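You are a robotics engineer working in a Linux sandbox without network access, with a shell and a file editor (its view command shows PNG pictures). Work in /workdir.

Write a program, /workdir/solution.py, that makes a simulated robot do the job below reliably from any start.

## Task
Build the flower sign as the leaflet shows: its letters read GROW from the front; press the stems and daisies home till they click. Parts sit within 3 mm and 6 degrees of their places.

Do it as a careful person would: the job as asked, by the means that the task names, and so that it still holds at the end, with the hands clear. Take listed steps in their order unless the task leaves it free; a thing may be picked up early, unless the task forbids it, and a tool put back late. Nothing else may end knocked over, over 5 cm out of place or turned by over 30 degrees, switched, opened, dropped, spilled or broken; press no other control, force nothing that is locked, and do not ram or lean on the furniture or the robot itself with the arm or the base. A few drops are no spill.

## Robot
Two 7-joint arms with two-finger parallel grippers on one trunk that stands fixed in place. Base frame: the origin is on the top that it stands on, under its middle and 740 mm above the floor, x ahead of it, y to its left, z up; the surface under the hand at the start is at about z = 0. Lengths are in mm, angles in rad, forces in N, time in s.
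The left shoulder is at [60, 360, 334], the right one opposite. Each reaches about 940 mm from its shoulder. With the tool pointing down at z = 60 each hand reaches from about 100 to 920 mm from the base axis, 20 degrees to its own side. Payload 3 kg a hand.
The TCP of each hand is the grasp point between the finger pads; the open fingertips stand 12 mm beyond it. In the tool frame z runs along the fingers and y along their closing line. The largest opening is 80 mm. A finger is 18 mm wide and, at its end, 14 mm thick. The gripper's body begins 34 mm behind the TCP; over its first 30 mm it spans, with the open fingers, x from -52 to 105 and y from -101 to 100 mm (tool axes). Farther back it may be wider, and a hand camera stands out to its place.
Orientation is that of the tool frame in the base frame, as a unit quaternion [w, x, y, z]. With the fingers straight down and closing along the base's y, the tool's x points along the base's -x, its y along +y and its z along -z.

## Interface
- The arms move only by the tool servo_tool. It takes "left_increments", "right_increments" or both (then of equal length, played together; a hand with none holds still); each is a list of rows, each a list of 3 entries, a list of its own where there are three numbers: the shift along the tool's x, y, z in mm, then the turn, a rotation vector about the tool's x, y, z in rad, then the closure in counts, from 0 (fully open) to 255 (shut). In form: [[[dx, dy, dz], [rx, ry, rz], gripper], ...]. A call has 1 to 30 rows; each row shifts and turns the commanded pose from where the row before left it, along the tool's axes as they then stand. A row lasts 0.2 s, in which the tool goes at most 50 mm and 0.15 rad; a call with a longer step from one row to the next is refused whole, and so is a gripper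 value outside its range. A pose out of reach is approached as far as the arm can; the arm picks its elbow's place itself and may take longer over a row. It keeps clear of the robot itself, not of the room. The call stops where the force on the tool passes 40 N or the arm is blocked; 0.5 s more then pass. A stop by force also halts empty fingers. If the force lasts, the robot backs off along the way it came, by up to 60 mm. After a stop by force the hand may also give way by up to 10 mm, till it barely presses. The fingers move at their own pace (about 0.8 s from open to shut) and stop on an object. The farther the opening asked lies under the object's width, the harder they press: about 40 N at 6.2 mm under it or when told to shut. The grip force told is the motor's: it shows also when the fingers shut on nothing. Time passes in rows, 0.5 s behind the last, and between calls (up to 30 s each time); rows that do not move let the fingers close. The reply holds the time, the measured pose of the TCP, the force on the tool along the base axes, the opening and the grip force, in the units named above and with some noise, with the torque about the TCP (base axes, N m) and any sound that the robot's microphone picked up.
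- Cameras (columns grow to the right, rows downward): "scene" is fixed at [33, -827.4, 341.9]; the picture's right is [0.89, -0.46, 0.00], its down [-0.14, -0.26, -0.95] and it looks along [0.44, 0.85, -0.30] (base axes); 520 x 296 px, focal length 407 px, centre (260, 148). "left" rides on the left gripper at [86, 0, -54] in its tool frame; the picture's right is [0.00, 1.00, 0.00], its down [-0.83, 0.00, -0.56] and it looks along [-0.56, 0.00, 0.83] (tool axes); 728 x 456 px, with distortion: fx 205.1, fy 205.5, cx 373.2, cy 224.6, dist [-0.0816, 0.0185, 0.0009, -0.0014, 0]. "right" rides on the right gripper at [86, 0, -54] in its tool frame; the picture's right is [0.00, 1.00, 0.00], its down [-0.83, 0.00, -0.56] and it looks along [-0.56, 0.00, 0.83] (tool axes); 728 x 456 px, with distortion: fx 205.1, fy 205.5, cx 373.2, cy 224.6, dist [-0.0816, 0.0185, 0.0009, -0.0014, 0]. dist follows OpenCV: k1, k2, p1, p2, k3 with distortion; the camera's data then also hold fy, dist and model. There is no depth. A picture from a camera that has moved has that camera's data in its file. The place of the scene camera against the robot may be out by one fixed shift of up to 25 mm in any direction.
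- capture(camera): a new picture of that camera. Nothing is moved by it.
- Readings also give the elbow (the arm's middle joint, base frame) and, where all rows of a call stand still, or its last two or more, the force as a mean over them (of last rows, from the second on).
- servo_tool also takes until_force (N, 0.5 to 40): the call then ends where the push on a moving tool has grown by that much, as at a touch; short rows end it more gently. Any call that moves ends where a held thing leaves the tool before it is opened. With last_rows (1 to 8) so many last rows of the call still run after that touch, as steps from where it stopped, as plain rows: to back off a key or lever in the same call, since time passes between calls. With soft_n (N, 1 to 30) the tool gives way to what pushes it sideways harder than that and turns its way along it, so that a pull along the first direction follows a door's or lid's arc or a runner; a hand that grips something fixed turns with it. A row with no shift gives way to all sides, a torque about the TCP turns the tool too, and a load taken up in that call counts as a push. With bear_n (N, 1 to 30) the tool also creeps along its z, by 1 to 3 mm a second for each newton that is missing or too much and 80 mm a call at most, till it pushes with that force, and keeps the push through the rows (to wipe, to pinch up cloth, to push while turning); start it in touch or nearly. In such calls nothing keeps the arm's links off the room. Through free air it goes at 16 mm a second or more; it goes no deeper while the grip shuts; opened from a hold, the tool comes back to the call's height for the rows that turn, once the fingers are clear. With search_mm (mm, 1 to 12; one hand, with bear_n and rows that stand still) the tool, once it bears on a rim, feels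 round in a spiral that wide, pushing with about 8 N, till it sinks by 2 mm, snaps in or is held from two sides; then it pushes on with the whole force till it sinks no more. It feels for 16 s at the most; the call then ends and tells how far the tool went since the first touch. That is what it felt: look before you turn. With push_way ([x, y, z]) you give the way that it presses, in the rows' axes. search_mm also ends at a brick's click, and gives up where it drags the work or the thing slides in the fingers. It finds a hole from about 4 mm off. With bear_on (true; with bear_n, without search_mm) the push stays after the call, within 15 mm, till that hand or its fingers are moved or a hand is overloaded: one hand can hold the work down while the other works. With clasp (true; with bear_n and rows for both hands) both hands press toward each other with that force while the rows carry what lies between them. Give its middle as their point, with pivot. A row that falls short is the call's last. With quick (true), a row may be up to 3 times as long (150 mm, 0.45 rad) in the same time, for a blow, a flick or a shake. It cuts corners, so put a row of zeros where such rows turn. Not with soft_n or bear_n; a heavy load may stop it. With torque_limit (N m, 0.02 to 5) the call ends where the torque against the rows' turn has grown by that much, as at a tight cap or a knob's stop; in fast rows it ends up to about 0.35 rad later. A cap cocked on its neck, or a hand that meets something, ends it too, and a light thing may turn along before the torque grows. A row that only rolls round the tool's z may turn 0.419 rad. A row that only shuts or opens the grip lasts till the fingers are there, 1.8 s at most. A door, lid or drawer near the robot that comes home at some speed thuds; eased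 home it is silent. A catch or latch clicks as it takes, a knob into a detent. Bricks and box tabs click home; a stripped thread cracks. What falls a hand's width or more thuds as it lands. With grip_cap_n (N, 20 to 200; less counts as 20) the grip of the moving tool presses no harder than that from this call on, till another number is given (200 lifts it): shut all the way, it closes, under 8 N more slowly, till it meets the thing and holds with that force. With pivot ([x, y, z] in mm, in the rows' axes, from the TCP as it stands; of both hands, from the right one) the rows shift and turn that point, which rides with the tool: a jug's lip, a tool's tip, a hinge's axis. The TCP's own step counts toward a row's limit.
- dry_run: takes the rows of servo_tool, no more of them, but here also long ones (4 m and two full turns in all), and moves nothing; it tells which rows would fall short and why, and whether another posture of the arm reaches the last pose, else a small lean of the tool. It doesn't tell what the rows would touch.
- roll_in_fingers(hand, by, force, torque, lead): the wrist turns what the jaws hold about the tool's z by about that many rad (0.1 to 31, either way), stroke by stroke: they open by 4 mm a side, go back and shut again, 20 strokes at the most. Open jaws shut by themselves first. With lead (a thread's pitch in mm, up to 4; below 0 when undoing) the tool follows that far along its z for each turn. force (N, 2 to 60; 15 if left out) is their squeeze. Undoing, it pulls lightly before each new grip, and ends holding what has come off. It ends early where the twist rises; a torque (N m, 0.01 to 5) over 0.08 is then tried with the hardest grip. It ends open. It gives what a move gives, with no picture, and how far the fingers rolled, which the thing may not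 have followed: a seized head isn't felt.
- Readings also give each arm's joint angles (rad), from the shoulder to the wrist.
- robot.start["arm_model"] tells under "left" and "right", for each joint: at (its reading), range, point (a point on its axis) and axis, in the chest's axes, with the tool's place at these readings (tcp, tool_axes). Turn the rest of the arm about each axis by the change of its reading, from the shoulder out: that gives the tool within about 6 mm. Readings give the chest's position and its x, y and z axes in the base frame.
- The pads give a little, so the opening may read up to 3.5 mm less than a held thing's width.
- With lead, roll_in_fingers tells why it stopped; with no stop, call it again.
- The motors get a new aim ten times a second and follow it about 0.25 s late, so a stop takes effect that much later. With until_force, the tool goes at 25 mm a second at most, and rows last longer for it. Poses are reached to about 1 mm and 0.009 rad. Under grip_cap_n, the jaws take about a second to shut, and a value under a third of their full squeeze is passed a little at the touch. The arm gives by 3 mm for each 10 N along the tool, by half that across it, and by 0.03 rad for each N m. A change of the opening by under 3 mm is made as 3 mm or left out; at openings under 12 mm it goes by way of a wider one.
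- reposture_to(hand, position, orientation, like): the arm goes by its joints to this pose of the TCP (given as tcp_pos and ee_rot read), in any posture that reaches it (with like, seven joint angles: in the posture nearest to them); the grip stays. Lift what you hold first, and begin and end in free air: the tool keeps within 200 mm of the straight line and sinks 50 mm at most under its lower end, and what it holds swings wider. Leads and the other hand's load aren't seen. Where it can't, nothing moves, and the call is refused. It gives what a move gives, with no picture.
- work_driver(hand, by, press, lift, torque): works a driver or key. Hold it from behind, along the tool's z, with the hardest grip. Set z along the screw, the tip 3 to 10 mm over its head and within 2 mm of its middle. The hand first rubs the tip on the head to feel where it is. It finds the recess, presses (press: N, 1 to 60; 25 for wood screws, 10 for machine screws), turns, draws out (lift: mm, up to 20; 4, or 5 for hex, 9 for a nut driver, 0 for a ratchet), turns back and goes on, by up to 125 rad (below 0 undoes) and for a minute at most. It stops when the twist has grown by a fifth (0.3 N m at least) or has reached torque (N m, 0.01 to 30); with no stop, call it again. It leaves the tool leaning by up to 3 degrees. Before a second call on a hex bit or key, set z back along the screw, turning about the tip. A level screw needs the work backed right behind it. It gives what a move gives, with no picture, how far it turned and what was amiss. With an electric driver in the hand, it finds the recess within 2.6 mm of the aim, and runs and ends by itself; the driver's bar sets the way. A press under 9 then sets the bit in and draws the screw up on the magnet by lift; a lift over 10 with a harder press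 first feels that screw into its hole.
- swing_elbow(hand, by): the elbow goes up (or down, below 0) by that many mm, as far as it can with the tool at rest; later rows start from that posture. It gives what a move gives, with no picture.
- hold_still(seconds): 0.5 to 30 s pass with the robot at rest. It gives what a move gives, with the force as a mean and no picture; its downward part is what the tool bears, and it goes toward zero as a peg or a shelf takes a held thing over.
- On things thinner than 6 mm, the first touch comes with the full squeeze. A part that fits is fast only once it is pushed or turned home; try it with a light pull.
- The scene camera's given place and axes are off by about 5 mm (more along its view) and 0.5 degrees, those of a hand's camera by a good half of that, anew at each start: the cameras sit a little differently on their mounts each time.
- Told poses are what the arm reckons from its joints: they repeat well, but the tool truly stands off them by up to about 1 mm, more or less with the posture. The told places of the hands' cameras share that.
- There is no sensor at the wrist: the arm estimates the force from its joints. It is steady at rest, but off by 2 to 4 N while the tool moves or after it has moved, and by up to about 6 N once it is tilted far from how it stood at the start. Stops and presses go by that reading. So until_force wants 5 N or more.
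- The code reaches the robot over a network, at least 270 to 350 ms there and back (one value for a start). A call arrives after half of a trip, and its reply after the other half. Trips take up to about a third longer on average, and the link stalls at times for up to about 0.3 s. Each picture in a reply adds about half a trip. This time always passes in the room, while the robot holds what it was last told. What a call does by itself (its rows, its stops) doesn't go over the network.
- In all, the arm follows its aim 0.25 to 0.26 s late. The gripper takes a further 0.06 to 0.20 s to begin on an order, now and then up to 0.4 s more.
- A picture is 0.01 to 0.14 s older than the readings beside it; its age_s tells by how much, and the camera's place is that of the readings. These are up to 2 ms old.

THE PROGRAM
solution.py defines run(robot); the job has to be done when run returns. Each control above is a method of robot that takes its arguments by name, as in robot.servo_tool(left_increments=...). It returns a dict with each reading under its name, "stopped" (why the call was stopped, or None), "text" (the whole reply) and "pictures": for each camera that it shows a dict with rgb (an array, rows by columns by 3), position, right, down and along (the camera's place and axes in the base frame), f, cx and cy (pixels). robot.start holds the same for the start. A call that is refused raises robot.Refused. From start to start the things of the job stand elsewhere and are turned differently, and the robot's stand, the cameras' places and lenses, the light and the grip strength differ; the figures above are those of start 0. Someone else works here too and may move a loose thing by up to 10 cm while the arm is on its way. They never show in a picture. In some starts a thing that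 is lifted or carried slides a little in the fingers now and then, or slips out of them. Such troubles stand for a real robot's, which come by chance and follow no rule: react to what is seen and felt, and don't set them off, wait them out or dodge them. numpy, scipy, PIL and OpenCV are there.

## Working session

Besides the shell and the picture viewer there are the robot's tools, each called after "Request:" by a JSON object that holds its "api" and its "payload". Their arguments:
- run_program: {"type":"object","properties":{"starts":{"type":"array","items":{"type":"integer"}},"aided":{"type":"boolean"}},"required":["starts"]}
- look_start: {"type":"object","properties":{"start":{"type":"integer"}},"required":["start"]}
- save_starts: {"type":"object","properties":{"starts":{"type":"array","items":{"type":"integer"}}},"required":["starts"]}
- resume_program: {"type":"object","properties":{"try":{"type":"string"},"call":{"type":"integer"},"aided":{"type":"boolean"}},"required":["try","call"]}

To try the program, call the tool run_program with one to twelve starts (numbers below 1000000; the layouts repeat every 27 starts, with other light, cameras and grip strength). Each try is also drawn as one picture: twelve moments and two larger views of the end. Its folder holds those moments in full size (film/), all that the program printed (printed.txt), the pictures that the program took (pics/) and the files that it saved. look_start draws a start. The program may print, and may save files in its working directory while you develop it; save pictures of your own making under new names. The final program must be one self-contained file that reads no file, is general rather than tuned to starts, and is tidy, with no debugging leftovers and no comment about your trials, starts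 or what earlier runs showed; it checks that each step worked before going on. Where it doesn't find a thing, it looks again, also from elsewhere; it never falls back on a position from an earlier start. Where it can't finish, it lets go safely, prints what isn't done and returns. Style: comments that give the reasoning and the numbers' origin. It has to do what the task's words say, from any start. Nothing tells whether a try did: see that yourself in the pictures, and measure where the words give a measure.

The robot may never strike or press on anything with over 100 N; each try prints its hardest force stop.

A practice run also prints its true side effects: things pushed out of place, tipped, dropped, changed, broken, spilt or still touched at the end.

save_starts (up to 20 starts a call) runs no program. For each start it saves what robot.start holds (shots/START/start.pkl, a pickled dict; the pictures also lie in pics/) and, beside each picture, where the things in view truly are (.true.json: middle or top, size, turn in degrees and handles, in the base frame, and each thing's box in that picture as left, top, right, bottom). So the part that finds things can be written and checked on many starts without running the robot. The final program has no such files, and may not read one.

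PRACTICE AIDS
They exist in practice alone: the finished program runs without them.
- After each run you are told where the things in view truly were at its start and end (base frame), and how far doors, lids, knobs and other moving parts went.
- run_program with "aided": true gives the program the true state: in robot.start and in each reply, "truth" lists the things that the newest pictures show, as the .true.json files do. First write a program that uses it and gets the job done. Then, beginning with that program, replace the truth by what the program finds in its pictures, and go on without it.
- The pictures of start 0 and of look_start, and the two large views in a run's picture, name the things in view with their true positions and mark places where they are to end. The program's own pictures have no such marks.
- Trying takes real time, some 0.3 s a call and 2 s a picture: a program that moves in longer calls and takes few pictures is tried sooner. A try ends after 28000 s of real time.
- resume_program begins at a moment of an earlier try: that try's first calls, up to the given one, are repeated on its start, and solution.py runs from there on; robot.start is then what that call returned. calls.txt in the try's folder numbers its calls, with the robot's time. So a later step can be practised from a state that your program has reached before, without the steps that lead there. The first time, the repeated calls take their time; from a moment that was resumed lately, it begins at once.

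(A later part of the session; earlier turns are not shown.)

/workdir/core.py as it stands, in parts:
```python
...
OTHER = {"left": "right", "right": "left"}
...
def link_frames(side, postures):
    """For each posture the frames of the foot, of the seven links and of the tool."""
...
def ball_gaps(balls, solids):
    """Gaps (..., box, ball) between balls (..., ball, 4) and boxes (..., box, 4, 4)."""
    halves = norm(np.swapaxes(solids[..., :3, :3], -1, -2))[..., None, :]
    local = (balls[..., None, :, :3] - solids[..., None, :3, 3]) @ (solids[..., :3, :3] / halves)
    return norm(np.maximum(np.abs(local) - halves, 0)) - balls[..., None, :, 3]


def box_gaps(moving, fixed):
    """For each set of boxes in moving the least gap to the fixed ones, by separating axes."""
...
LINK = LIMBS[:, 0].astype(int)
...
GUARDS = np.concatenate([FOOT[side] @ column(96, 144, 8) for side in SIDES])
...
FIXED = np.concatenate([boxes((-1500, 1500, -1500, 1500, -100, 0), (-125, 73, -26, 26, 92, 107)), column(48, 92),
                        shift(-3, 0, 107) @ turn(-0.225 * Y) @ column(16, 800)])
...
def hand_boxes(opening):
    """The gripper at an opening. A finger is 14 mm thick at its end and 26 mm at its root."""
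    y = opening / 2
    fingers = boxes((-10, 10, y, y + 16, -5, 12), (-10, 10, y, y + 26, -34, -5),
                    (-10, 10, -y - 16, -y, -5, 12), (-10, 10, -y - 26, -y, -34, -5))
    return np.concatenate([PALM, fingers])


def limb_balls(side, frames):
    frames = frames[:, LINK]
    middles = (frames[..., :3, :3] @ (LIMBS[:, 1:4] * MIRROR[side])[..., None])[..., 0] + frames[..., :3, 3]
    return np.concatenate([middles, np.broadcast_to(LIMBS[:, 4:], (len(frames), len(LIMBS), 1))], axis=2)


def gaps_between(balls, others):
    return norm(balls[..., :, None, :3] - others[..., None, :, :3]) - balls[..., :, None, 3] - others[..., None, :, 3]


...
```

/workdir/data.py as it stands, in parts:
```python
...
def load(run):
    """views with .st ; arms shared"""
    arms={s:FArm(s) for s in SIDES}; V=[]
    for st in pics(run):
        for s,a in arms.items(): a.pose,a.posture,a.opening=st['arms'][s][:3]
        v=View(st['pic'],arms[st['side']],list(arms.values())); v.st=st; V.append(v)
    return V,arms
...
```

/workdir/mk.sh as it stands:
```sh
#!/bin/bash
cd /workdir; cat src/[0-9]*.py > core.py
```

```bash
cd /workdir; cat devlog.py truthkit.py e8.py t_plan.py; cat data.py; ls runs | tail -30
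```

```text
# ---- development hooks ----
import pickle, time, json, os, traceback
np.set_printoptions(precision=2,suppress=True,linewidth=220)
_LOG=open('log.txt','w')
def log(*a): print(*a,file=_LOG,flush=True)
class Spy:
    def __init__(s,r): s._r=r; s.start=r.start; s.Refused=r.Refused; s.n=0; s.clock=0; s.truth=r.start.get('truth'); s.npic=0; s.t0=time.time()
    def __getattr__(s,name):
        f=getattr(s._r,name)
        def g(**kw):
            s.n+=1
            short={k:(len(v) if 'increments' in k else v) for k,v in kw.items() if k not in('position','orientation','like')}
            try: d=f(**kw)
            except s.Refused as e:
                log('  #%d'%s.n,name,short,'REFUSED',str(e)[:300]); raise
            s.clock=d.get('clock',s.clock)
            if 'truth' in d: s.truth=d['truth']
            side=kw.get('hand') or ('left' if 'left_increments' in kw else 'right')
            if name=='capture':
                p=d['pictures'][kw['camera']]; pickle.dump((kw['camera'],p,d.get('truth')),open('pic%03d.pkl'%s.npic,'wb')); log('  #%d'%s.n,'pic%03d'%s.npic,kw['camera']); s.npic+=1; return d
            extra={k:(v[:150] if isinstance(v,str) else v) for k,v in d.items() if not k.startswith(('left_','right_','chest','text','truth','pictures','clock','head','stopped in','stops so')) and v is not None}
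            if name=='dry_run': log('  #%d'%s.n,'dry',side[0],extra or 'ok'); return d
            q=np.array(d[side+'_joint angles'])
            log('  #%d %.1f'%(s.n,s.clock),name[:5],short,np.array(d[side+'_tcp_pos']),'F',np.array(d[side+'_contact_force']),'w',d[side+'_grip_width'],d[side+'_grasp_force'],'q',q,('dq %.2f'%np.abs(q-kw['like']).max() if 'like' in kw else ''),extra or '')
            return d
        return g
import json, pickle
def layout_truth(s):
    T={}
    for c in ['scene','left','right']:
        for t in json.load(open(f'/workdir/shots/{s}/pics/000_{c}.true.json'))['things']:
            T[(t['name'],tuple(t['centre']))]=t
    return list(T.values())
def set_truth(kit,things,fill=True):
    g=lambda n:[t for t in things if t['name']==n]
    def P(t,dz=0): return on_table(t['centre'][0],t['centre'][1],np.radians(t['yaw']),t['foot_top_z'][0]+dz)
    for th,n in ((kit.plinth,'sign plinth'),(kit.letter_holder,'letter holder'),(kit.flower_holder,'flower holder'),(kit.leaflet,'leaflet'),(kit.stems[0],'long stem'),(kit.stems[1],'short stem')):
        if g(n): th.pose=P(g(n)[0])
    for th,n in zip(kit.letters,('gee','ar','oh','double-u')):
        if g(n+' letter'): th.pose=P(g(n+' letter')[0]); th.pose[2,3]=g(n+' letter')[0]['centre'][2]-32
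    for ths,n in ((kit.pots,'little pot'),(kit.daisies,'daisy head')):
        for th,t in zip(ths,g(n)): th.pose=P(t)
    if fill:
        if kit.letter_holder.pose is None: kit.letter_holder.pose=kit.letters[1].pose@shift(-47,35,-21)
        if kit.letters[2].pose is None: kit.letters[2].pose=kit.letter_holder.pose@shift(-47,-35,21)
        if kit.flower_holder.pose is None and kit.stems[0].pose is not None: kit.flower_holder.pose=kit.stems[0].pose@shift(-40,-40,-8)
        if kit.stems[0].pose is None and kit.flower_holder.pose is not None:
            kit.stems[0].pose=kit.flower_holder.pose@shift(40,40,8); kit.stems[1].pose=kit.flower_holder.pose@shift(-40,40,8)
exec(open('/workdir/truthkit.py').read())
MOUNT = shift(86,0,-54) @ np.array([[0,-0.829,-0.559,0],[1,0,0,0],[0,-0.559,0.829,0],[0,0,0,1.0]])
u,_,vt=np.linalg.svd(MOUNT[:3,:3]); MOUNT[:3,:3]=u@vt
NAMES={'G':'gee letter','R':'ar letter','O':'oh letter','W':'double-u letter','plinth':'sign plinth'}
def tname(p): return NAMES.get(p.name) or {'pot':'little pot','daisy':'daisy head'}.get(getattr(p,'kind',''),p.name)
def centre(p): return np.array([0,0,14.]) if 'holder' in p.name else np.array([0,0,133.]) if p.name=='leaflet' else p.solids[0,:3,3]
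def eye_pose(eye, head): return shift(*eye) @ turn(head*Z) @ np.array([[0,1,0,0],[1,0,0,0],[0,0,-1,0],[0,0,0,1.0]])
def snap(b,arm,tag):
    n=b.robot.npic; b.robot.capture(camera=arm.side)
    pickle.dump(dict(tag=tag,arms={s:(a.pose,a.posture,a.opening,a.part and a.part.name,a.hold) for s,a in b.arms.items()},poses={t.name:t.pose for t in b.kit.things}),open('st%03d.pkl'%n,'wb'))
def true_of(b,p,pose):
    c=apply(pose,centre(p)); L=[t for t in b.robot.truth if t['name']==tname(p)]
    if tname(p) in('little pot','daisy head'):
        o=[q for q in b.kit.parts if tname(q)==tname(p) and q is not p][0]
        if o.pose is not None: L=[t for t in L if norm(t['centre']-apply(o.pose,centre(o)))>6]
    return (min(L,key=lambda t:norm(t['centre']-c)) if L else None),c
def look(b,arm,tag):
    snap(b,arm,tag)
    for p in b.kit.things:
        if p.pose is None or p.name=='unseen': continue
        held=p is arm.part
        t,c=true_of(b,p,arm.pose@arm.hold if held else p.pose)
        if t is None:
            if held: log('HELD NOT SEEN')
            continue
        d=np.array(t['centre'])-c
        if 'holder' in p.name: d[2]=0
        if held:
            log('HELD',p.name,d,'yaw',t['yaw'],'tilt',t['tilt'],'believed yaw %.1f'%np.degrees(heading(arm.pose@arm.hold)))
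            if norm(d)>25: log('EVENT lost',p.name,t); arm.part=None; p.pose=None; arm.grip(40); raise Trouble('lost')
            if norm(d)>2.5 or t['tilt']>3: log('EVENT slid',p.name,d,inv(arm.pose)[:3,:3]@d,t['tilt']); arm.hold=inv(arm.pose)@shift(*d)@arm.pose@arm.hold
            continue
        dy=(t['yaw']-np.degrees(heading(p.pose))+90)%180-90
        if getattr(p,'kind','') in('pot','stem','daisy'): dy=0
        if norm(d[:2])>1.6 or abs(dy)>1.5 or abs(d[2])>2:
            log('EVENT moved' if norm(d)>5 else 'off',p.name,d,'dyaw %.1f'%dy,'tilt',t['tilt'])
            p.pose=shift(*(c+d))@turn(np.radians(dy)*Z)@shift(*-c)@p.pose
        p.tilt=t['tilt']
def pick(b,part,arm,grasp,station):
    arm.grip(opening_for(grasp)); b.go_to(arm,station)
    before=part.pose; look(b,arm,'pick '+part.name)
    if apart(before,part.pose)[0]>8: raise Trouble('moved')
    work=part.pose@inv(before)@station.work
    if not arm.can_move(work,station.hover): raise Trouble('out of reach')
    arm.move(shift(z=25)@work)
    if arm.move(work,step=10,until_force=10)['stopped']: arm.move(station.hover); raise Trouble('touch on the way down')
    arm.grip(0)
    arm.part,arm.hold=part,inv(arm.pose)@part.pose; arm.hold[1,3]=inv(grasp.pose)[1,3]
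    snap(b,arm,'gripped '+part.name)
    up=shift(z=station.hover[2,3]-arm.pose[2,3])@arm.pose
    arm.move(between(arm.pose,up,0.15),between(arm.pose,up,0.3),up,step=25)
    look(b,arm,'lifted '+part.name)
def place(b,arm):
    part=arm.part; grasp=Grasp(inv(arm.hold),arm.opening+1,0.0)
    for _ in range(2):
        station=b.station(arm.side,part,b.seat(part),grasp)
        if station is None: raise Trouble('no station')
        spin=inv(b.seat(part))@station.work@arm.hold; before=b.seat(part)
        b.go_to(arm,station); look(b,arm,'over '+part.name)
        if apart(before,b.seat(part))[0]<8: break
    work=b.seat(part)@spin@inv(arm.hold)
    if not arm.can_move(work,station.hover): raise Trouble('out of reach')
    arm.move(shift(z=part.entry+14)@work,step=25)
    look(b,arm,'close '+part.name); work=b.seat(part)@spin@inv(arm.hold)
    ring=lambda r,n:[(r*np.cos(a),r*np.sin(a)) for a in np.arange(n)*2*np.pi/n]
    for dx,dy in [(0,0)]+ring(1.5,5)+ring(3,9):
        w=shift(dx,dy)@work
        if dx or dy: arm.move(shift(z=5)@arm.pose)
        arm.move(shift(z=part.entry+4)@w)
        reply=arm.move(shift(z=part.entry+1)@w,shift(z=-1.5)@w,step=4,until_force=13)
        left=arm.pose[2,3]-work[2,3]; log('LEFT',part.name,'%.1f of %.0f at'%(left,part.entry),np.round([dx,dy],1),reply.get('heard'))
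        if left<part.entry-3.5: break
    if part.kind in('stem','daisy') and 'snap' not in str(reply.get('heard')):
        for force in (22,34):
            reply=arm.move(shift(z=-12)@arm.pose,step=1.5,until_force=force)
            log('PRESS',force,'%.1f'%(arm.pose[2,3]-work[2,3]),reply.get('heard'))
            if reply.get('heard'): break
    arm.grip(opening_for(grasp)); part.pose,arm.part=b.seat(part),None
    arm.move(shift(z=station.hover[2,3]-arm.pose[2,3])@arm.pose,step=25)
    look(b,arm,'done '+part.name)
def run(robot):
    robot=Spy(robot); b=Builder(robot)
    pickle.dump(robot.start,open('start.pkl','wb'))
    unseen=Thing('unseen',boxes((-1000,1000,-1000,1000,0,250))); unseen.pose=np.eye(4); b.kit.things.append(unseen)
    rows={s:a.rows([shift(z=420-a.pose[2,3])@a.pose]) for s,a in b.arms.items()}
    n=max(map(len,rows.values()))
    reply=robot.servo_tool(**{s+'_increments':r+b.arms[s].still(n-len(r)) for s,r in rows.items()})
    for a in b.arms.values(): a.read(reply)
    T={(t['name'],tuple(t['centre'])):t for t in robot.truth}
    for side in SIDES:
        arm=b.arms[side]; sg=np.sign(FOOT[side][1,3])
        for x,y,z in ((140,680,480),(380,450,500),(380,100,500)):
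            eye=np.array([x,sg*y,z]); d=eye-FOOT[side][:3,3]
            works=np.array([eye_pose(eye,np.arctan2(d[1],d[0])+k)@inv(MOUNT) for k in (0,-.3,.3)])
            st=best_station(b.room(side,clear_of=eye),works,works,np.array([0,.2,.2]),arm.boxes(),NO_LOAD,arm.posture)
            b.go_to(arm,st); snap(b,arm,'survey')
            T.update({(t['name'],tuple(t['centre'])):t for t in robot.truth})
    b.kit.things.remove(unseen); set_truth(b.kit,list(T.values())); pickle.dump(list(T.values()),open('truth0.pkl','wb'))
    for p,t in zip(b.kit.daisies,[t for t in T.values() if t['name']=='daisy head']): p.tilt=t['tilt']
    near=lambda p:min(norm(b.seat(p)[:2,3]-FOOT[s][:2,3]) for s in SIDES)
    for part in sorted(b.kit.letters,key=near)+b.kit.parts[4:]:
        log('=====',part.name,'real %.0f'%(time.time()-robot.t0))
        if part.kind in('pot','daisy') and not b.kit.stems[int(part.seat[0,3]>0)].fitted: continue
        for attempt in range(3):
            if part.pose is None or getattr(part,'tilt',0)>5: break
            try:
                plan=b.direct_plan(part,part.pose,b.seat(part)); log('plan',plan and (plan[0].side,round(np.degrees(np.arcsin(plan[1].pose[2,0]))),round(plan[2].cost,2)))
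                if plan is None: break
                pick(b,part,*plan); place(b,plan[0]); part.fitted=True; break
            except Trouble as e:
                log('TROUBLE',part.name,e)
                if any(a.part for a in b.arms.values()): log('ABORT'); return
    log('real',time.time()-robot.t0,'cpu',time.process_time())
import time,glob,sys,pickle
exec(''.join(open(f).read() for f in sorted(glob.glob('src/[0-7]*.py')))+open('truthkit.py').read())
np.set_printoptions(precision=2,suppress=True,linewidth=200)
class Fake: pass
def planner(s):
    r=Fake(); r.start=pickle.load(open(f'shots/{s}/start.pkl','rb')); kit=Kit(); arms={x:Arm(r,x) for x in SIDES}
    set_truth(kit,layout_truth(s)); P=Planner(kit,arms,Sight(kit,list(arms.values())))
    pts=np.array([t.pose[:2,3] for t in kit.things if t.pose is not None]+[FOOT[x][:2,3] for x in SIDES],np.float32); hull=cv2.convexHull(pts)
    P.bare_table=np.array([(x,y,0) for x in range(0,700,40) for y in range(-900,900,40) if cv2.pointPolygonTest(hull,(x,y),True)>-40],float)
    return P
def desc(t): return '%s%s%.0f%s %.1f'%(t.side[0],'w' if t.grasp.width>50 else '',np.degrees(np.arcsin(t.grasp.pose[2,0])),'@' if abs(t.grasp.pose[0,3])>9 else '',t.cost)
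if __name__=='__main__':
  for s in map(int,sys.argv[1].split(',')):
    P=planner(s); kit=P.kit; t0=time.time(); out=[]
    for step in kit.steps:
        todo=[p for p in step if p.pose is not None]
        if not todo: continue
        try: todo=P.order(todo)
        except Trouble as e: out.append('**%s**'%[p.name for p in todo])
        for part in todo:
            for n in range(3):
                take=P.take(part)
                if take is None: out.append('**%s**'%part.name); part.fitted=True; break
                part.pose=pose_of(take.spot); part.fitted=take.spot.pose is part.seat
                out.append(part.name[:1]+part.name[12:13]+' '+desc(take)+('' if part.fitted else ' RELAY'+(take.spot.base.name[0] if take.spot.base else '')))
                if part.fitted: break
    print(s,' | '.join(out),'%.0fs'%(time.time()-t0),[p.name for p in kit.things if p.pose is None] or '',flush=True)
import pickle,glob,numpy as np,cv2
def pics(run):
    out=[]
    for f in sorted(glob.glob(f'/workdir/runs/{run}/st0*.pkl')):
        st=pickle.load(open(f,'rb')); side,p,truth=pickle.load(open(f.replace('/st0','/pic0'),'rb')); st.update(side=side,pic=p,truth=truth,file=f,run=run); out.append(st)
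    return out
RUNS=['020_start%d'%s for s in (34,35,39,42,44,46,48,49,50,51,52,53)]
def sheet(ims,cols,name):
    h=max(i.shape[0] for i in ims); w=max(i.shape[1] for i in ims)
    ims=[cv2.copyMakeBorder(i,0,h-i.shape[0],0,w-i.shape[1],0) for i in ims]; ims+=[np.zeros_like(ims[0])]*(-len(ims)%cols)
    cv2.imwrite('/workdir/v/'+name+'.png',np.vstack([np.hstack(ims[i:i+cols]) for i in range(0,len(ims),cols)]))
from core import *
np.set_printoptions(precision=2,suppress=True,linewidth=200)
class FArm:
    def __init__(s,side): s.side=side; s.camera_error=np.eye(4); s.cast=np.array([.08,-.06])
def load(run):
    """views with .st ; arms shared"""
    arms={s:FArm(s) for s in SIDES}; V=[]
    for st in pics(run):
        for s,a in arms.items(): a.pose,a.posture,a.opening=st['arms'][s][:3]
        v=View(st['pic'],arms[st['side']],list(arms.values())); v.st=st; V.append(v)
    return V,arms
exec(open('/workdir/truthkit.py').read())
def true_kit(run):
    k=Kit(); set_truth(k,pickle.load(open(f'/workdir/runs/{run}/truth0.pkl','rb'))); return k
def draw(view,L,crop=None,zoom=3,found=None):
    im=view.rgb[:,:,::-1].astype(np.uint8); x0,y0,x1,y1=crop or (0,0,728,456)
    im=cv2.resize(im[y0:y1,x0:x1],None,fx=zoom,fy=zoom,interpolation=cv2.INTER_CUBIC)
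    for px,col in L:
        for u in px: cv2.circle(im,(int(((u[0]-x0+.5)*zoom-.5)*8),int(((u[1]-y0+.5)*zoom-.5)*8)),5,col,-1,cv2.LINE_AA,3)
    return im
def around(view,pts,half):
    c=view.pixels(pts).mean(0); x=int(np.clip(c[0]-half,0,728-2*half)); y=int(np.clip(c[1]-half,0,456-2*half)); return x,y,x+2*half,y+2*half
def loadc(run):
    V,arms=load(run); k=true_kit(run); c,P=pickle.load(open(f'/workdir/runs/{run}/cal.pkl','rb'))
    for s in c: arms[s].camera_error=c[s]
    k.plinth.pose=P; return V,arms,k
def state(k,v):
    "sets kit poses to those believed when the view was taken"
    if v.st['tag']=='survey': return
    for th in k.things[1:]:
        p=v.st['poses'].get(th.name)
        for sd,(ap,_,_,pn,h) in v.st['arms'].items():
            if pn==th.name: p=ap@h
        th.pose=p
def overlay(v,shape,pose,solids,half=60,zoom=4,reach=3,crop=None):
    l=lines_of(shape,pose,v,solids); L=[]
    if len(l.points):
        px=v.pixels(apply(pose,l.points)); m,pl=find_edges(l,pose,reach); q=px+m[:,None]*l.across
        L=[(px,(0,255,0)),(q[pl>.25],(0,0,255)),(q[pl<=.25],(255,255,0))]
    return draw(v,L,crop or around(v,apply(pose,shape.middle)[None],half),zoom)
012_start0
013_start0
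014_start0
015_start0
016_start0
017_start0
018_start2
018_start5
019_start27
019_start28
019_start29
019_start30
019_start31
019_start32
020_start34
020_start35
020_start39
020_start42
020_start44
020_start46
020_start48
020_start49
020_start50
020_start51
020_start52
020_start53
021_start27
021_start28
021_start29
021_start30
```

View /workdir/start0/pics/000_scene.png

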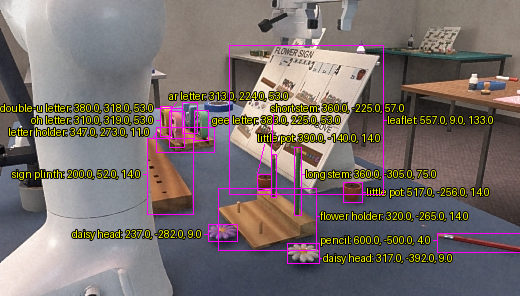

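```bash
cd /workdir; cat t19.py; ls runs/020_start35 | head -30; grep -v "pic0" runs/020_start35/log.txt | cut -c1-260 | sed -n '18,60p'
```

```text
from data import *
import time,sys,core
class A2(FArm): pass
for run in [RUNS[int(a)] for a in sys.argv[1].split(',')]:
    V,arms=load(run); V=V[:6]; T=true_kit(run); k=Kit(); 
    for a in arms.values(): a.part=None
    S=Sight(k,list(arms.values())); M={}; old=S.find
    def f(th,*a,**kw):
        r=old(th,*a,**kw); M[th.name]=r; return r
    S.find=f; t=time.time(); ok=S.calibrate(V); S.find_lost(V); M["plinth"]=S.fit(k.plinth,k.plinth.pose,V,STANDING); out=[]
    for th in k.things:
        same=[q for q in T.things if q.pose is not None and (q.name==th.name or getattr(th,'kind','') in('pot','daisy') and getattr(q,'kind','')==th.kind)]
        if th.pose is None: out.append('%s MISSING'%th.name); continue
        q=min(same,key=lambda q:norm(q.pose[:2,3]-th.pose[:2,3])); d=norm(q.middle()-th.middle()); y=abs(np.degrees(heading(inv(q.pose)@th.pose)))
        tilt=np.degrees(np.arccos(th.pose[2,2]))
        out.append('%s %.2f %.1f'%(th.name[:2]+th.name[-2:] if len(th.name)>1 else th.name,M[th.name].match,d)+('/%.0f'%y if y>2 and (th.name in('G','R','plinth','leaflet','flower holder')) else '')+(' T%.0f'%tilt if tilt>3 else ''))
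    print(run[-2:],'%.0fs'%(time.time()-t),'|'.join(out),flush=True)
cal.pkl
calls.txt
film
film.png
log.txt
pic000.pkl
pic001.pkl
pic002.pkl
pic003.pkl
pic004.pkl
pic005.pkl
pic006.pkl
pic007.pkl
pic008.pkl
pic009.pkl
pic010.pkl
pic011.pkl
pic012.pkl
pic013.pkl
pic014.pkl
pic015.pkl
pics
printed.txt
solution.py
st000.pkl
st001.pkl
st002.pkl
st003.pkl
st004.pkl
st005.pkl
  #22 37.9 repos {'hand': 'right'} [ 102.8  -44.7 1025. ] F [0.9 2.  0.2] w 80.1 0.0 q [ 1.52 -0.24 -0.04  0.68 -0.05  1.61  0.01] dq 0.09 
  #23 41.8 repos {'hand': 'left'} [110.3   3.  352.3] F [-0.9 -0.3 -1.2] w 66.9 0.1 q [ 1.13 -0.5   0.18  2.48  0.28  1.34  0.73] dq 0.02 
  #24 43.4 repos {'hand': 'left'} [109.9   3.  192.4] F [ 2.1 -0.9 -1.1] w 66.9 0.0 q [ 1.12 -0.24  0.25  2.71  0.35  0.87  0.64] dq 0.01 
EVENT moved letter holder [42.15 85.59  0.  ] dyaw 0.0 tilt 0
  #26 dry l {'every row is in reach': ''}
  #27 45.5 servo {'left_increments': 3} [110.3   3.2  96. ] F [-0.3  0.3 -0.5] w 66.9 0.1 q [1.11 0.05 0.27 2.73 0.38 0.55 0.59]  {"left joints allow a turn about the tool's z of": [4.189, -1.396]}
  #28 47.3 servo {'left_increments': 3, 'until_force': 10} [110.6   3.2  70.5] F [ 0.8  0.1 -1.4] w 66.9 0.0 q [1.11 0.14 0.28 2.72 0.39 0.47 0.58]  {"left joints allow a turn about the tool's z of": [5.236, -1.571]}
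  #29 49.1 servo {'left_increments': 1} [110.5   3.3  70.6] F [ 0.8  0.  -1.3] w 54.6 36.9 q [1.11 0.14 0.28 2.72 0.39 0.46 0.58]  {"left joints allow a turn about the tool's z of": [5.236, -1.571]}
  #31 51.5 servo {'left_increments': 6} [110.4   3.5 192.2] F [ 0.9 -1.4 -2.8] w 54.6 36.5 q [ 1.09 -0.25  0.28  2.71  0.36  0.87  0.65]  {"left joints allow a turn about the tool's z of": [4.363, -1.92]}
HELD R [ 0.88 -0.67 -0.6 ] yaw -116.0 tilt 0 believed yaw -116.0
  #33 53.6 repos {'hand': 'left'} [110.5   2.2 352.7] F [-1.1  0.6 -1.1] w 54.6 37.1 q [ 1.06 -0.51  0.24  2.48  0.31  1.35  0.71] dq 0.03 
  #34 58.9 repos {'hand': 'left'} [  49.2 -177.1  149. ] F [-0.6 -0.9 -3.2] w 54.6 37.1 q [ 0.67  0.34  0.85  2.39 -0.76  0.34 -2.5 ] dq 0.02 
HELD R [ 0.86  0.43 -0.4 ] yaw 3.0 tilt 0 believed yaw 3.0
  #36 dry l {'every row is in reach': ''}
  #37 60.8 servo {'left_increments': 2} [  49.5 -176.6  102.6] F [-1.9 -0.3 -1.9] w 54.6 37.6 q [ 0.83  0.45  0.65  2.35 -0.99  0.29 -2.33]  {"left joints allow a turn about the tool's z of": [1.396, -1.047]}
HELD R [ 0.4   0.97 -1.  ] yaw 3.0 tilt 0 believed yaw 2.8
  #39 62.2 servo {'left_increments': 1} [  49.9 -176.6   92.3] F [-0.4  0.1 -1.1] w 54.6 36.2 q [ 0.84  0.47  0.63  2.34 -1.02  0.28 -2.31]  {"left joints allow a turn about the tool's z of": [1.222, -1.047]}
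  #40 64.0 servo {'left_increments': 5, 'until_force': 13} [  49.9 -177.3   77.7] F [-0.6 -1.4  1.4] w 54.6 37.3 q [ 0.89  0.51  0.57  2.32 -1.09  0.26 -2.23]  {"left joints allow a turn about the tool's z of": [1.047, -1.047]}
LEFT R 0.1 of 11 at [0 0] None
  #41 65.6 servo {'left_increments': 1} [  49.8 -177.2   77.6] F [ 0.1  0.8 -2.4] w 67.5 0.1 q [ 0.9   0.51  0.57  2.32 -1.09  0.26 -2.23]  {"left joints allow a turn about the tool's z of": [1.047, -1.047]}
  #42 66.9 servo {'left_increments': 3} [  49.9 -176.3  147. ] F [ 0.6 -1.2 -2.7] w 67.5 0.0 q [ 0.67  0.34  0.84  2.4  -0.78  0.34 -2.48]  {"left joints allow a turn about the tool's z of": [1.396, -0.524]}
===== O real 95
plan ('left', -12, np.float64(0.72))
  #44 69.3 servo {'left_increments': 1} [  49.9 -176.4  146.6] F [ 0.4 -1.1 -2.5] w 39.6 0.1 q [ 0.67  0.34  0.84  2.39 -0.78  0.34 -2.48]  {"left joints allow a turn about the tool's z of": [1.396, -0.524]}
  #45 72.0 repos {'hand': 'left'} [ 140.  -197.9  300.4] F [-1.4 -0.7 -2. ] w 39.6 0.1 q [-0.33  0.35  1.62  2.43 -1.13  0.13 -2.57] dq 0.04 
  #46 74.1 repos {'hand': 'left'} [152.1  88.5 133.1] F [ 0.4  0.  -1. ] w 39.6 0.0 q [-0.8   0.64  1.9   2.9  -0.99  0.95 -3.15] dq 0.03 
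  #48 dry l {'every row is in reach': ''}
  #49 75.8 servo {'left_increments': 1} [152.   87.7 111.8] F [-0.1 -0.8 -0.9] w 39.6 0.0 q [-0.7   0.56  1.78  2.89 -1.    0.87 -3.14]  {"left joints allow a turn about the tool's z of": [0.0, -5.585]}
  #50 77.8 servo {'left_increments': 3, 'until_force': 10} [152.   87.6  87. ] F [ 0.1 -1.5 -1.3] w 39.6 0.0 q [-0.59  0.32  1.69  2.9  -0.91  0.62 -3.2 ]  {"left joints allow a turn about the tool's z of": [0.0, -5.585]}
  #51 79.2 servo {'left_increments': 1} [152.1  87.8  86.8] F [ 0.  -1.4 -1. ] w 17.7 37.1 q [-0.59  0.32  1.69  2.91 -0.91  0.62 -3.2 ]  {"left joints allow a turn about the tool's z of": [0.0, -5.585]}
  #53 81.2 servo {'left_increments': 4} [152.2  88.4 133.4] F [ 0.4 -2.  -2.4] w 17.7 36.9 q [-0.85  0.56  1.97  2.91 -0.91  0.89 -3.21]  {"left joints allow a turn about the tool's z of": [0.524, -5.585]}
HELD O [-0.39  0.48 -0.6 ] yaw -116.0 tilt 2 believed yaw -116.1
  #55 83.0 repos {'hand': 'right'} [ 155.4  -55.7 1024.7] F [-1.   1.   0.2] w 80.1 0.0 q [ 1.31 -0.25 -0.02  0.69 -0.02  1.6   0.  ] dq 0.04 
  #56 85.2 repos {'hand': 'left'} [100.   63.7 282.1] F [-1.4 -3.2 -0.9] w 17.7 36.2 q [-0.78  0.54  2.2   2.51 -0.19  1.56 -3.48] dq 0.10 
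  #57 87.7 repos {'hand': 'left'} [183.5 -49.  218.9] F [ 1.2 -0.6 -1.4] w 17.7 37.1 q [-0.15  0.27  1.39  2.28 -0.07  1.25 -2.64] dq 0.01 
  #58 90.2 repos {'hand': 'left'} [ 339.3 -145.6  323.2] F [-0.2 -0.9 -0.2] w 17.7 36.9 q [ 0.5   0.07  0.57  2.04 -0.02  0.96 -1.73] dq 0.07 
  #59 91.9 repos {'hand': 'left'} [ 117.6 -173.5  214.6] F [ 2.   0.3 -1.5] w 17.7 36.7 q [ 0.95  0.15  0.47  2.23  0.19  0.81 -1.81] dq 0.03 
HELD O [ 0.6   0.51 -0.8 ] yaw 3.0 tilt 2 believed yaw 2.7
  #61 dry l {'left hand would fall short': "row 9 (row 9: the arm would meet the robot's body; short by 9.0 mm and 0.0 rad; another posture of the arm reaches the last pose)"}
TROUBLE O out of reach
ABORT
```

```bash
cd /workdir; for s in 39 42 44 48 50 51 52 53; do echo "== $s"; grep -h -E "^(LEFT|PRESS)" runs/020_start$s/log.txt | cut -c1-90 | sed 's/ at \[0 0\]//; s/None//' | tr '\n' '|'; echo; done; grep -h -B3 -A3 -E "^LEFT (long stem|white daisy)" runs/020_start42/log.txt | sed 's/q \[[^]]*\]//; s/"[a-z]* joints allow[^]]*\]//' | cut -c1-250; cat t_guard5.py
```

```text
== 39
LEFT R 0.2 of 11 |LEFT O 0.2 of 11 |LEFT W -0.2 of 11 |LEFT long stem 1.0 of 15 |PRESS 22 0.0 snap|LEFT short stem 14.0 of 15 |LEFT short stem 14.2 of 15 at [1.5 0. ] |LEFT short stem 14.1 of 15 at [0.5 1.4] |LEFT short stem 14.1 of 15 at [-1.2  0.9] |LEFT short stem 14.9 of 15 at [-1.2 -0.9] |LEFT short stem 14.6 of 15 at [ 0.5 -1.4] |LEFT short stem 14.6 of 15 at [3. 0.] |LEFT short stem 14.3 of 15 at [2.3 1.9] |LEFT short stem 14.3 of 15 at [0.5 3. ] |LEFT short stem 14.3 of 15 at [-1.5  2.6] |LEFT short stem 14.2 of 15 at [-2.8  1. ] |LEFT short stem 14.1 of 15 at [-2.8 -1. ] |LEFT short stem 13.8 of 15 at [-1.5 -2.6] |LEFT short stem 13.5 of 15 at [ 0.5 -3. ] |LEFT short stem 13.6 of 15 at [ 2.3 -1.9] |PRESS 22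 13.1 |PRESS 34 12.2 |LEFT pot for the long stem 0.1 of 118 |LEFT pot for the short stem 7.8 of 83 |LEFT white daisy -0.2 of 8 snap|LEFT purple daisy -1.1 of 8 |PRESS 22 -12.7 |PRESS 34 -24.3 |
== 42

== 44
LEFT W -0.3 of 11 |LEFT G -0.1 of 11 |LEFT R 9.9 of 11 |LEFT R 10.8 of 11 at [1.5 0. ] |LEFT R 9.8 of 11 at [0.5 1.4] |LEFT R 0.3 of 11 at [-1.2  0.9] |LEFT long stem 1.2 of 15 |PRESS 22 -4.8 snap|LEFT short stem 0.9 of 15 |PRESS 22 -2.2 snap|
== 48
LEFT W 8.8 of 11 |LEFT W -0.2 of 11 at [1.5 0. ] |LEFT G -0.6 of 11 |LEFT O -0.2 of 11 |LEFT R 10.7 of 11 |LEFT R 9.6 of 11 at [1.5 0. ] |LEFT R 10.8 of 11 at [0.5 1.4] |LEFT R 10.6 of 11 at [-1.2  0.9] |LEFT R -0.6 of 11 at [-1.2 -0.9] |LEFT long stem 1.8 of 15 |PRESS 22 0.4 snap|LEFT short stem 15.2 of 15 |LEFT short stem 1.4 of 15 at [1.5 0. ] |PRESS 22 0.2 snap|LEFT pot for the long stem 0.9 of 118 |LEFT white daisy 1.0 of 8 snap|LEFT purple daisy 0.6 of 8 snap|
== 50
LEFT G -0.2 of 11 |LEFT W -0.1 of 11 |LEFT R 0.2 of 11 |LEFT O 10.3 of 11 |LEFT O 0.1 of 11 at [1.5 0. ] |LEFT long stem 1.5 of 15 |PRESS 22 -1.9 snap|LEFT short stem 1.2 of 15 |PRESS 22 -3.5 snap|LEFT pot for the short stem 0.5 of 83 |LEFT white daisy 2.8 of 8 |PRESS 22 -3.5 snap|LEFT purple daisy 3.3 of 8 |PRESS 22 -2.9 snap|
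== 51
LEFT G -0.2 of 11 |LEFT W -0.1 of 11 |LEFT R 0.1 of 11 |LEFT O -0.0 of 11 |LEFT long stem 1.1 of 15 |PRESS 22 0.0 snap|LEFT short stem 1.2 of 15 |PRESS 22 -0.4 snap|LEFT pot for the short stem -0.8 of 83 |LEFT white daisy 4.0 of 8 |PRESS 22 -1.4 snap|LEFT purple daisy -0.1 of 8 snap|
== 52

== 53
LEFT G 0.0 of 11 |LEFT R -0.2 of 11 |LEFT O -0.1 of 11 |LEFT W -0.2 of 11 |LEFT long stem 1.4 of 15 |PRESS 22 -2.1 snap|LEFT short stem 0.8 of 15 |PRESS 22 -5.2 snap|LEFT pot for the long stem -0.2 of 118 |LEFT white daisy 3.9 of 8 |PRESS 22 -2.1 snap|LEFT purple daisy 0.0 of 8 snap|
import core
from core import *
import pickle,collections
np.set_printoptions(precision=0,suppress=True,linewidth=200)
R=pickle.load(open('guard.pkl','rb')); pole=FIXED[-4:]
def col(radius,height,n):
    side=radius*np.tan(np.pi/2/n); return np.concatenate([turn(i*np.pi/n*Z)@boxes((-radius,radius,-side,side,0,height)) for i in range(n)])
K=np.concatenate([FOOT[s]@col(96,144,8) for s in SIDES]+[pole])
L0=LIMBS.copy()
def lb(side,q):
    LIMBS[:]=L0
    if side==name:
        for l,c in [(5,2),(1,2),(2,3),(3,2),(4,3),(6,3),(7,2)]: LIMBS[LINK==l,c]*=-1
    return limb_balls(link_frames(side,q))[0]
for name in SIDES:
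    S=collections.defaultdict(list)
    for e in R:
        if e['why']=='free': continue
        fr=link_frames(e['side'],e['q']); B=lb(e['side'],e['q']); H=fr[0,8]@hand_boxes(e['op']); O=lb(OTHER[e['side']],e['oq'])
        c={'cyl':box_gaps(H[None],K)[0]+.01,'ballK':ball_gaps(B[LINK>=5],K).min(),'self':gaps_between(B[LINK<=2],B[LINK>=5]).min(),'selfhand':ball_gaps(B[LINK<=5],H).min(),
           'other':gaps_between(O,B[LINK>=2]).min(),'otherhand':ball_gaps(O,H).min()}
        k=min(c,key=c.get); S[k].append(c[k])
    print(name)
    for k in sorted(S): print('  ',k,len(S[k]),np.percentile(S[k],[0,10,25,50,75,90,100]))
```

```bash
cd /workdir; cat > t30.py <<'EOF'
from core import *
import pickle,collections
np.set_printoptions(precision=1,suppress=True,linewidth=200)
R=pickle.load(open('guard.pkl','rb')); pole=FIXED[-4:]
print(len(R),collections.Counter(e['why'] for e in R), R[0].keys())
S=collections.defaultdict(list)
for e in R:
    if e['why']=='free': continue
    fr=link_frames(e['side'],e['q']); B=limb_balls(e['side'],fr)[0]; H=fr[0,8]@hand_boxes(e['op']); O=limb_balls(OTHER[e['side']],link_frames(OTHER[e['side']],e['oq']))[0]
    g=np.array([box_gaps(h[None,None],GUARDS)[0] for h in H])
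    c={'guard%d'%min(5,g.argmin()):g.min()+.01,'pole':box_gaps(H[None],pole)[0],'ballK':ball_gaps(B[LINK>=5],GUARDS).min(),'self':gaps_between(B[LINK<=2],B[LINK>=5]).min(),'selfhand':ball_gaps(B[LINK<=5],H).min(),
       'other':gaps_between(O,B[LINK>=2]).min(),'otherhand':ball_gaps(O,H).min()}
    k=min(c,key=c.get); S[k].append(c[k])
for k in sorted(S): print('  ',k,len(S[k]),np.percentile(S[k],[0,10,25,50,75,90,100]))
EOF
./mk.sh; python3 t30.py; cat t29.py
```

```text
585 Counter({'body': 327, 'other': 164, 'free': 94}) dict_keys(['side', 'q', 'oq', 'op', 'own', 'why', 'r', 'qs'])
   guard0 51 [-6.5 -2.  -0.2  3.1  6.5  7.5 29.7]
   guard1 101 [-12.5  -6.8  -3.1  -0.9   3.5   6.5  17.2]
   guard2 17 [ 6.7  7.   7.3  8.3  9.1  9.5 10.6]
   guard3 45 [-9.8 -5.8 -4.4 -0.8  2.1  5.2 10. ]
   guard5 17 [ 3.4  4.2  5.8  7.4  8.9 10.7 17.9]
   other 56 [-36.6  -5.    0.5   7.5  14.6  19.6  23. ]
   otherhand 100 [-7.9 -3.3 -1.4  4.4  9.4 14.  25.6]
   pole 78 [-7.1 -2.3  1.9 24.1 40.  40.  40. ]
   self 11 [-11.   -4.1   1.6  15.5  32.4  35.1  36.3]
   selfhand 15 [-6.7 -0.8 11.5 16.1 34.3 36.9 39.9]
from t_plan import *
import t_plan
def dense(P,part,pose,point,width,margin,leans,short):
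    for side in SIDES:
        room=P.room(side,but=[part],clear_of=pose[:3,3]); hand=hand_boxes(width+2*margin)
        for lean in leans:
            g=grasps_at(point,width,(lean,),short=short)[0]; works=pose@spins(72)@g.pose
            gap=room.hand_gap(works,hand); guard=box_gaps(works[:,None]@hand,GUARDS)
            ok=(gap>1)&(guard>2)
            if not ok.any(): continue
            q,n=postures_for(side,works[ok]); keep=joint_room(q).min(1)>.05; q,n=q[keep][::3],n[keep][::3]
            if not len(q): continue
            sl=room.arm_slack(q,hand); i=np.argmax(np.minimum(sl,gap[ok][n])); 
            if sl[i]>-8: print('     ',side,lean,'geo ok',ok.sum(),'best slack %.1f gap %.1f guard %.1f'%(sl[i],gap[ok][n[i]],guard[ok][n[i]]),'dir %.0f'%np.degrees(np.arctan2(works[ok][n[i]][1,0],works[ok][n[i]][0,0])),'pc %.1f'%posture_cost(side,q[i:i+1])[0])
for s,n,k,what in ((24,2,0,'take'),(15,2,0,'take'),(23,2,0,'leave'),(5,3,0,'take')):
    P=planner(s); kit=P.kit
    for p in sum(kit.steps[:n],[]): p.fitted=True
    part=kit.steps[n][k]; print(s,part.name,what)
    dense(P,part,part.pose if what=='take' else pose_of(P.seat(part)),(0,0,24) if n==2 else (0,0,14),35 if n==2 else 46,5 if what=='take' else 3,(-38,-30,-22,-15,0,15,30,38,45,52,60,68,75),6)
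```

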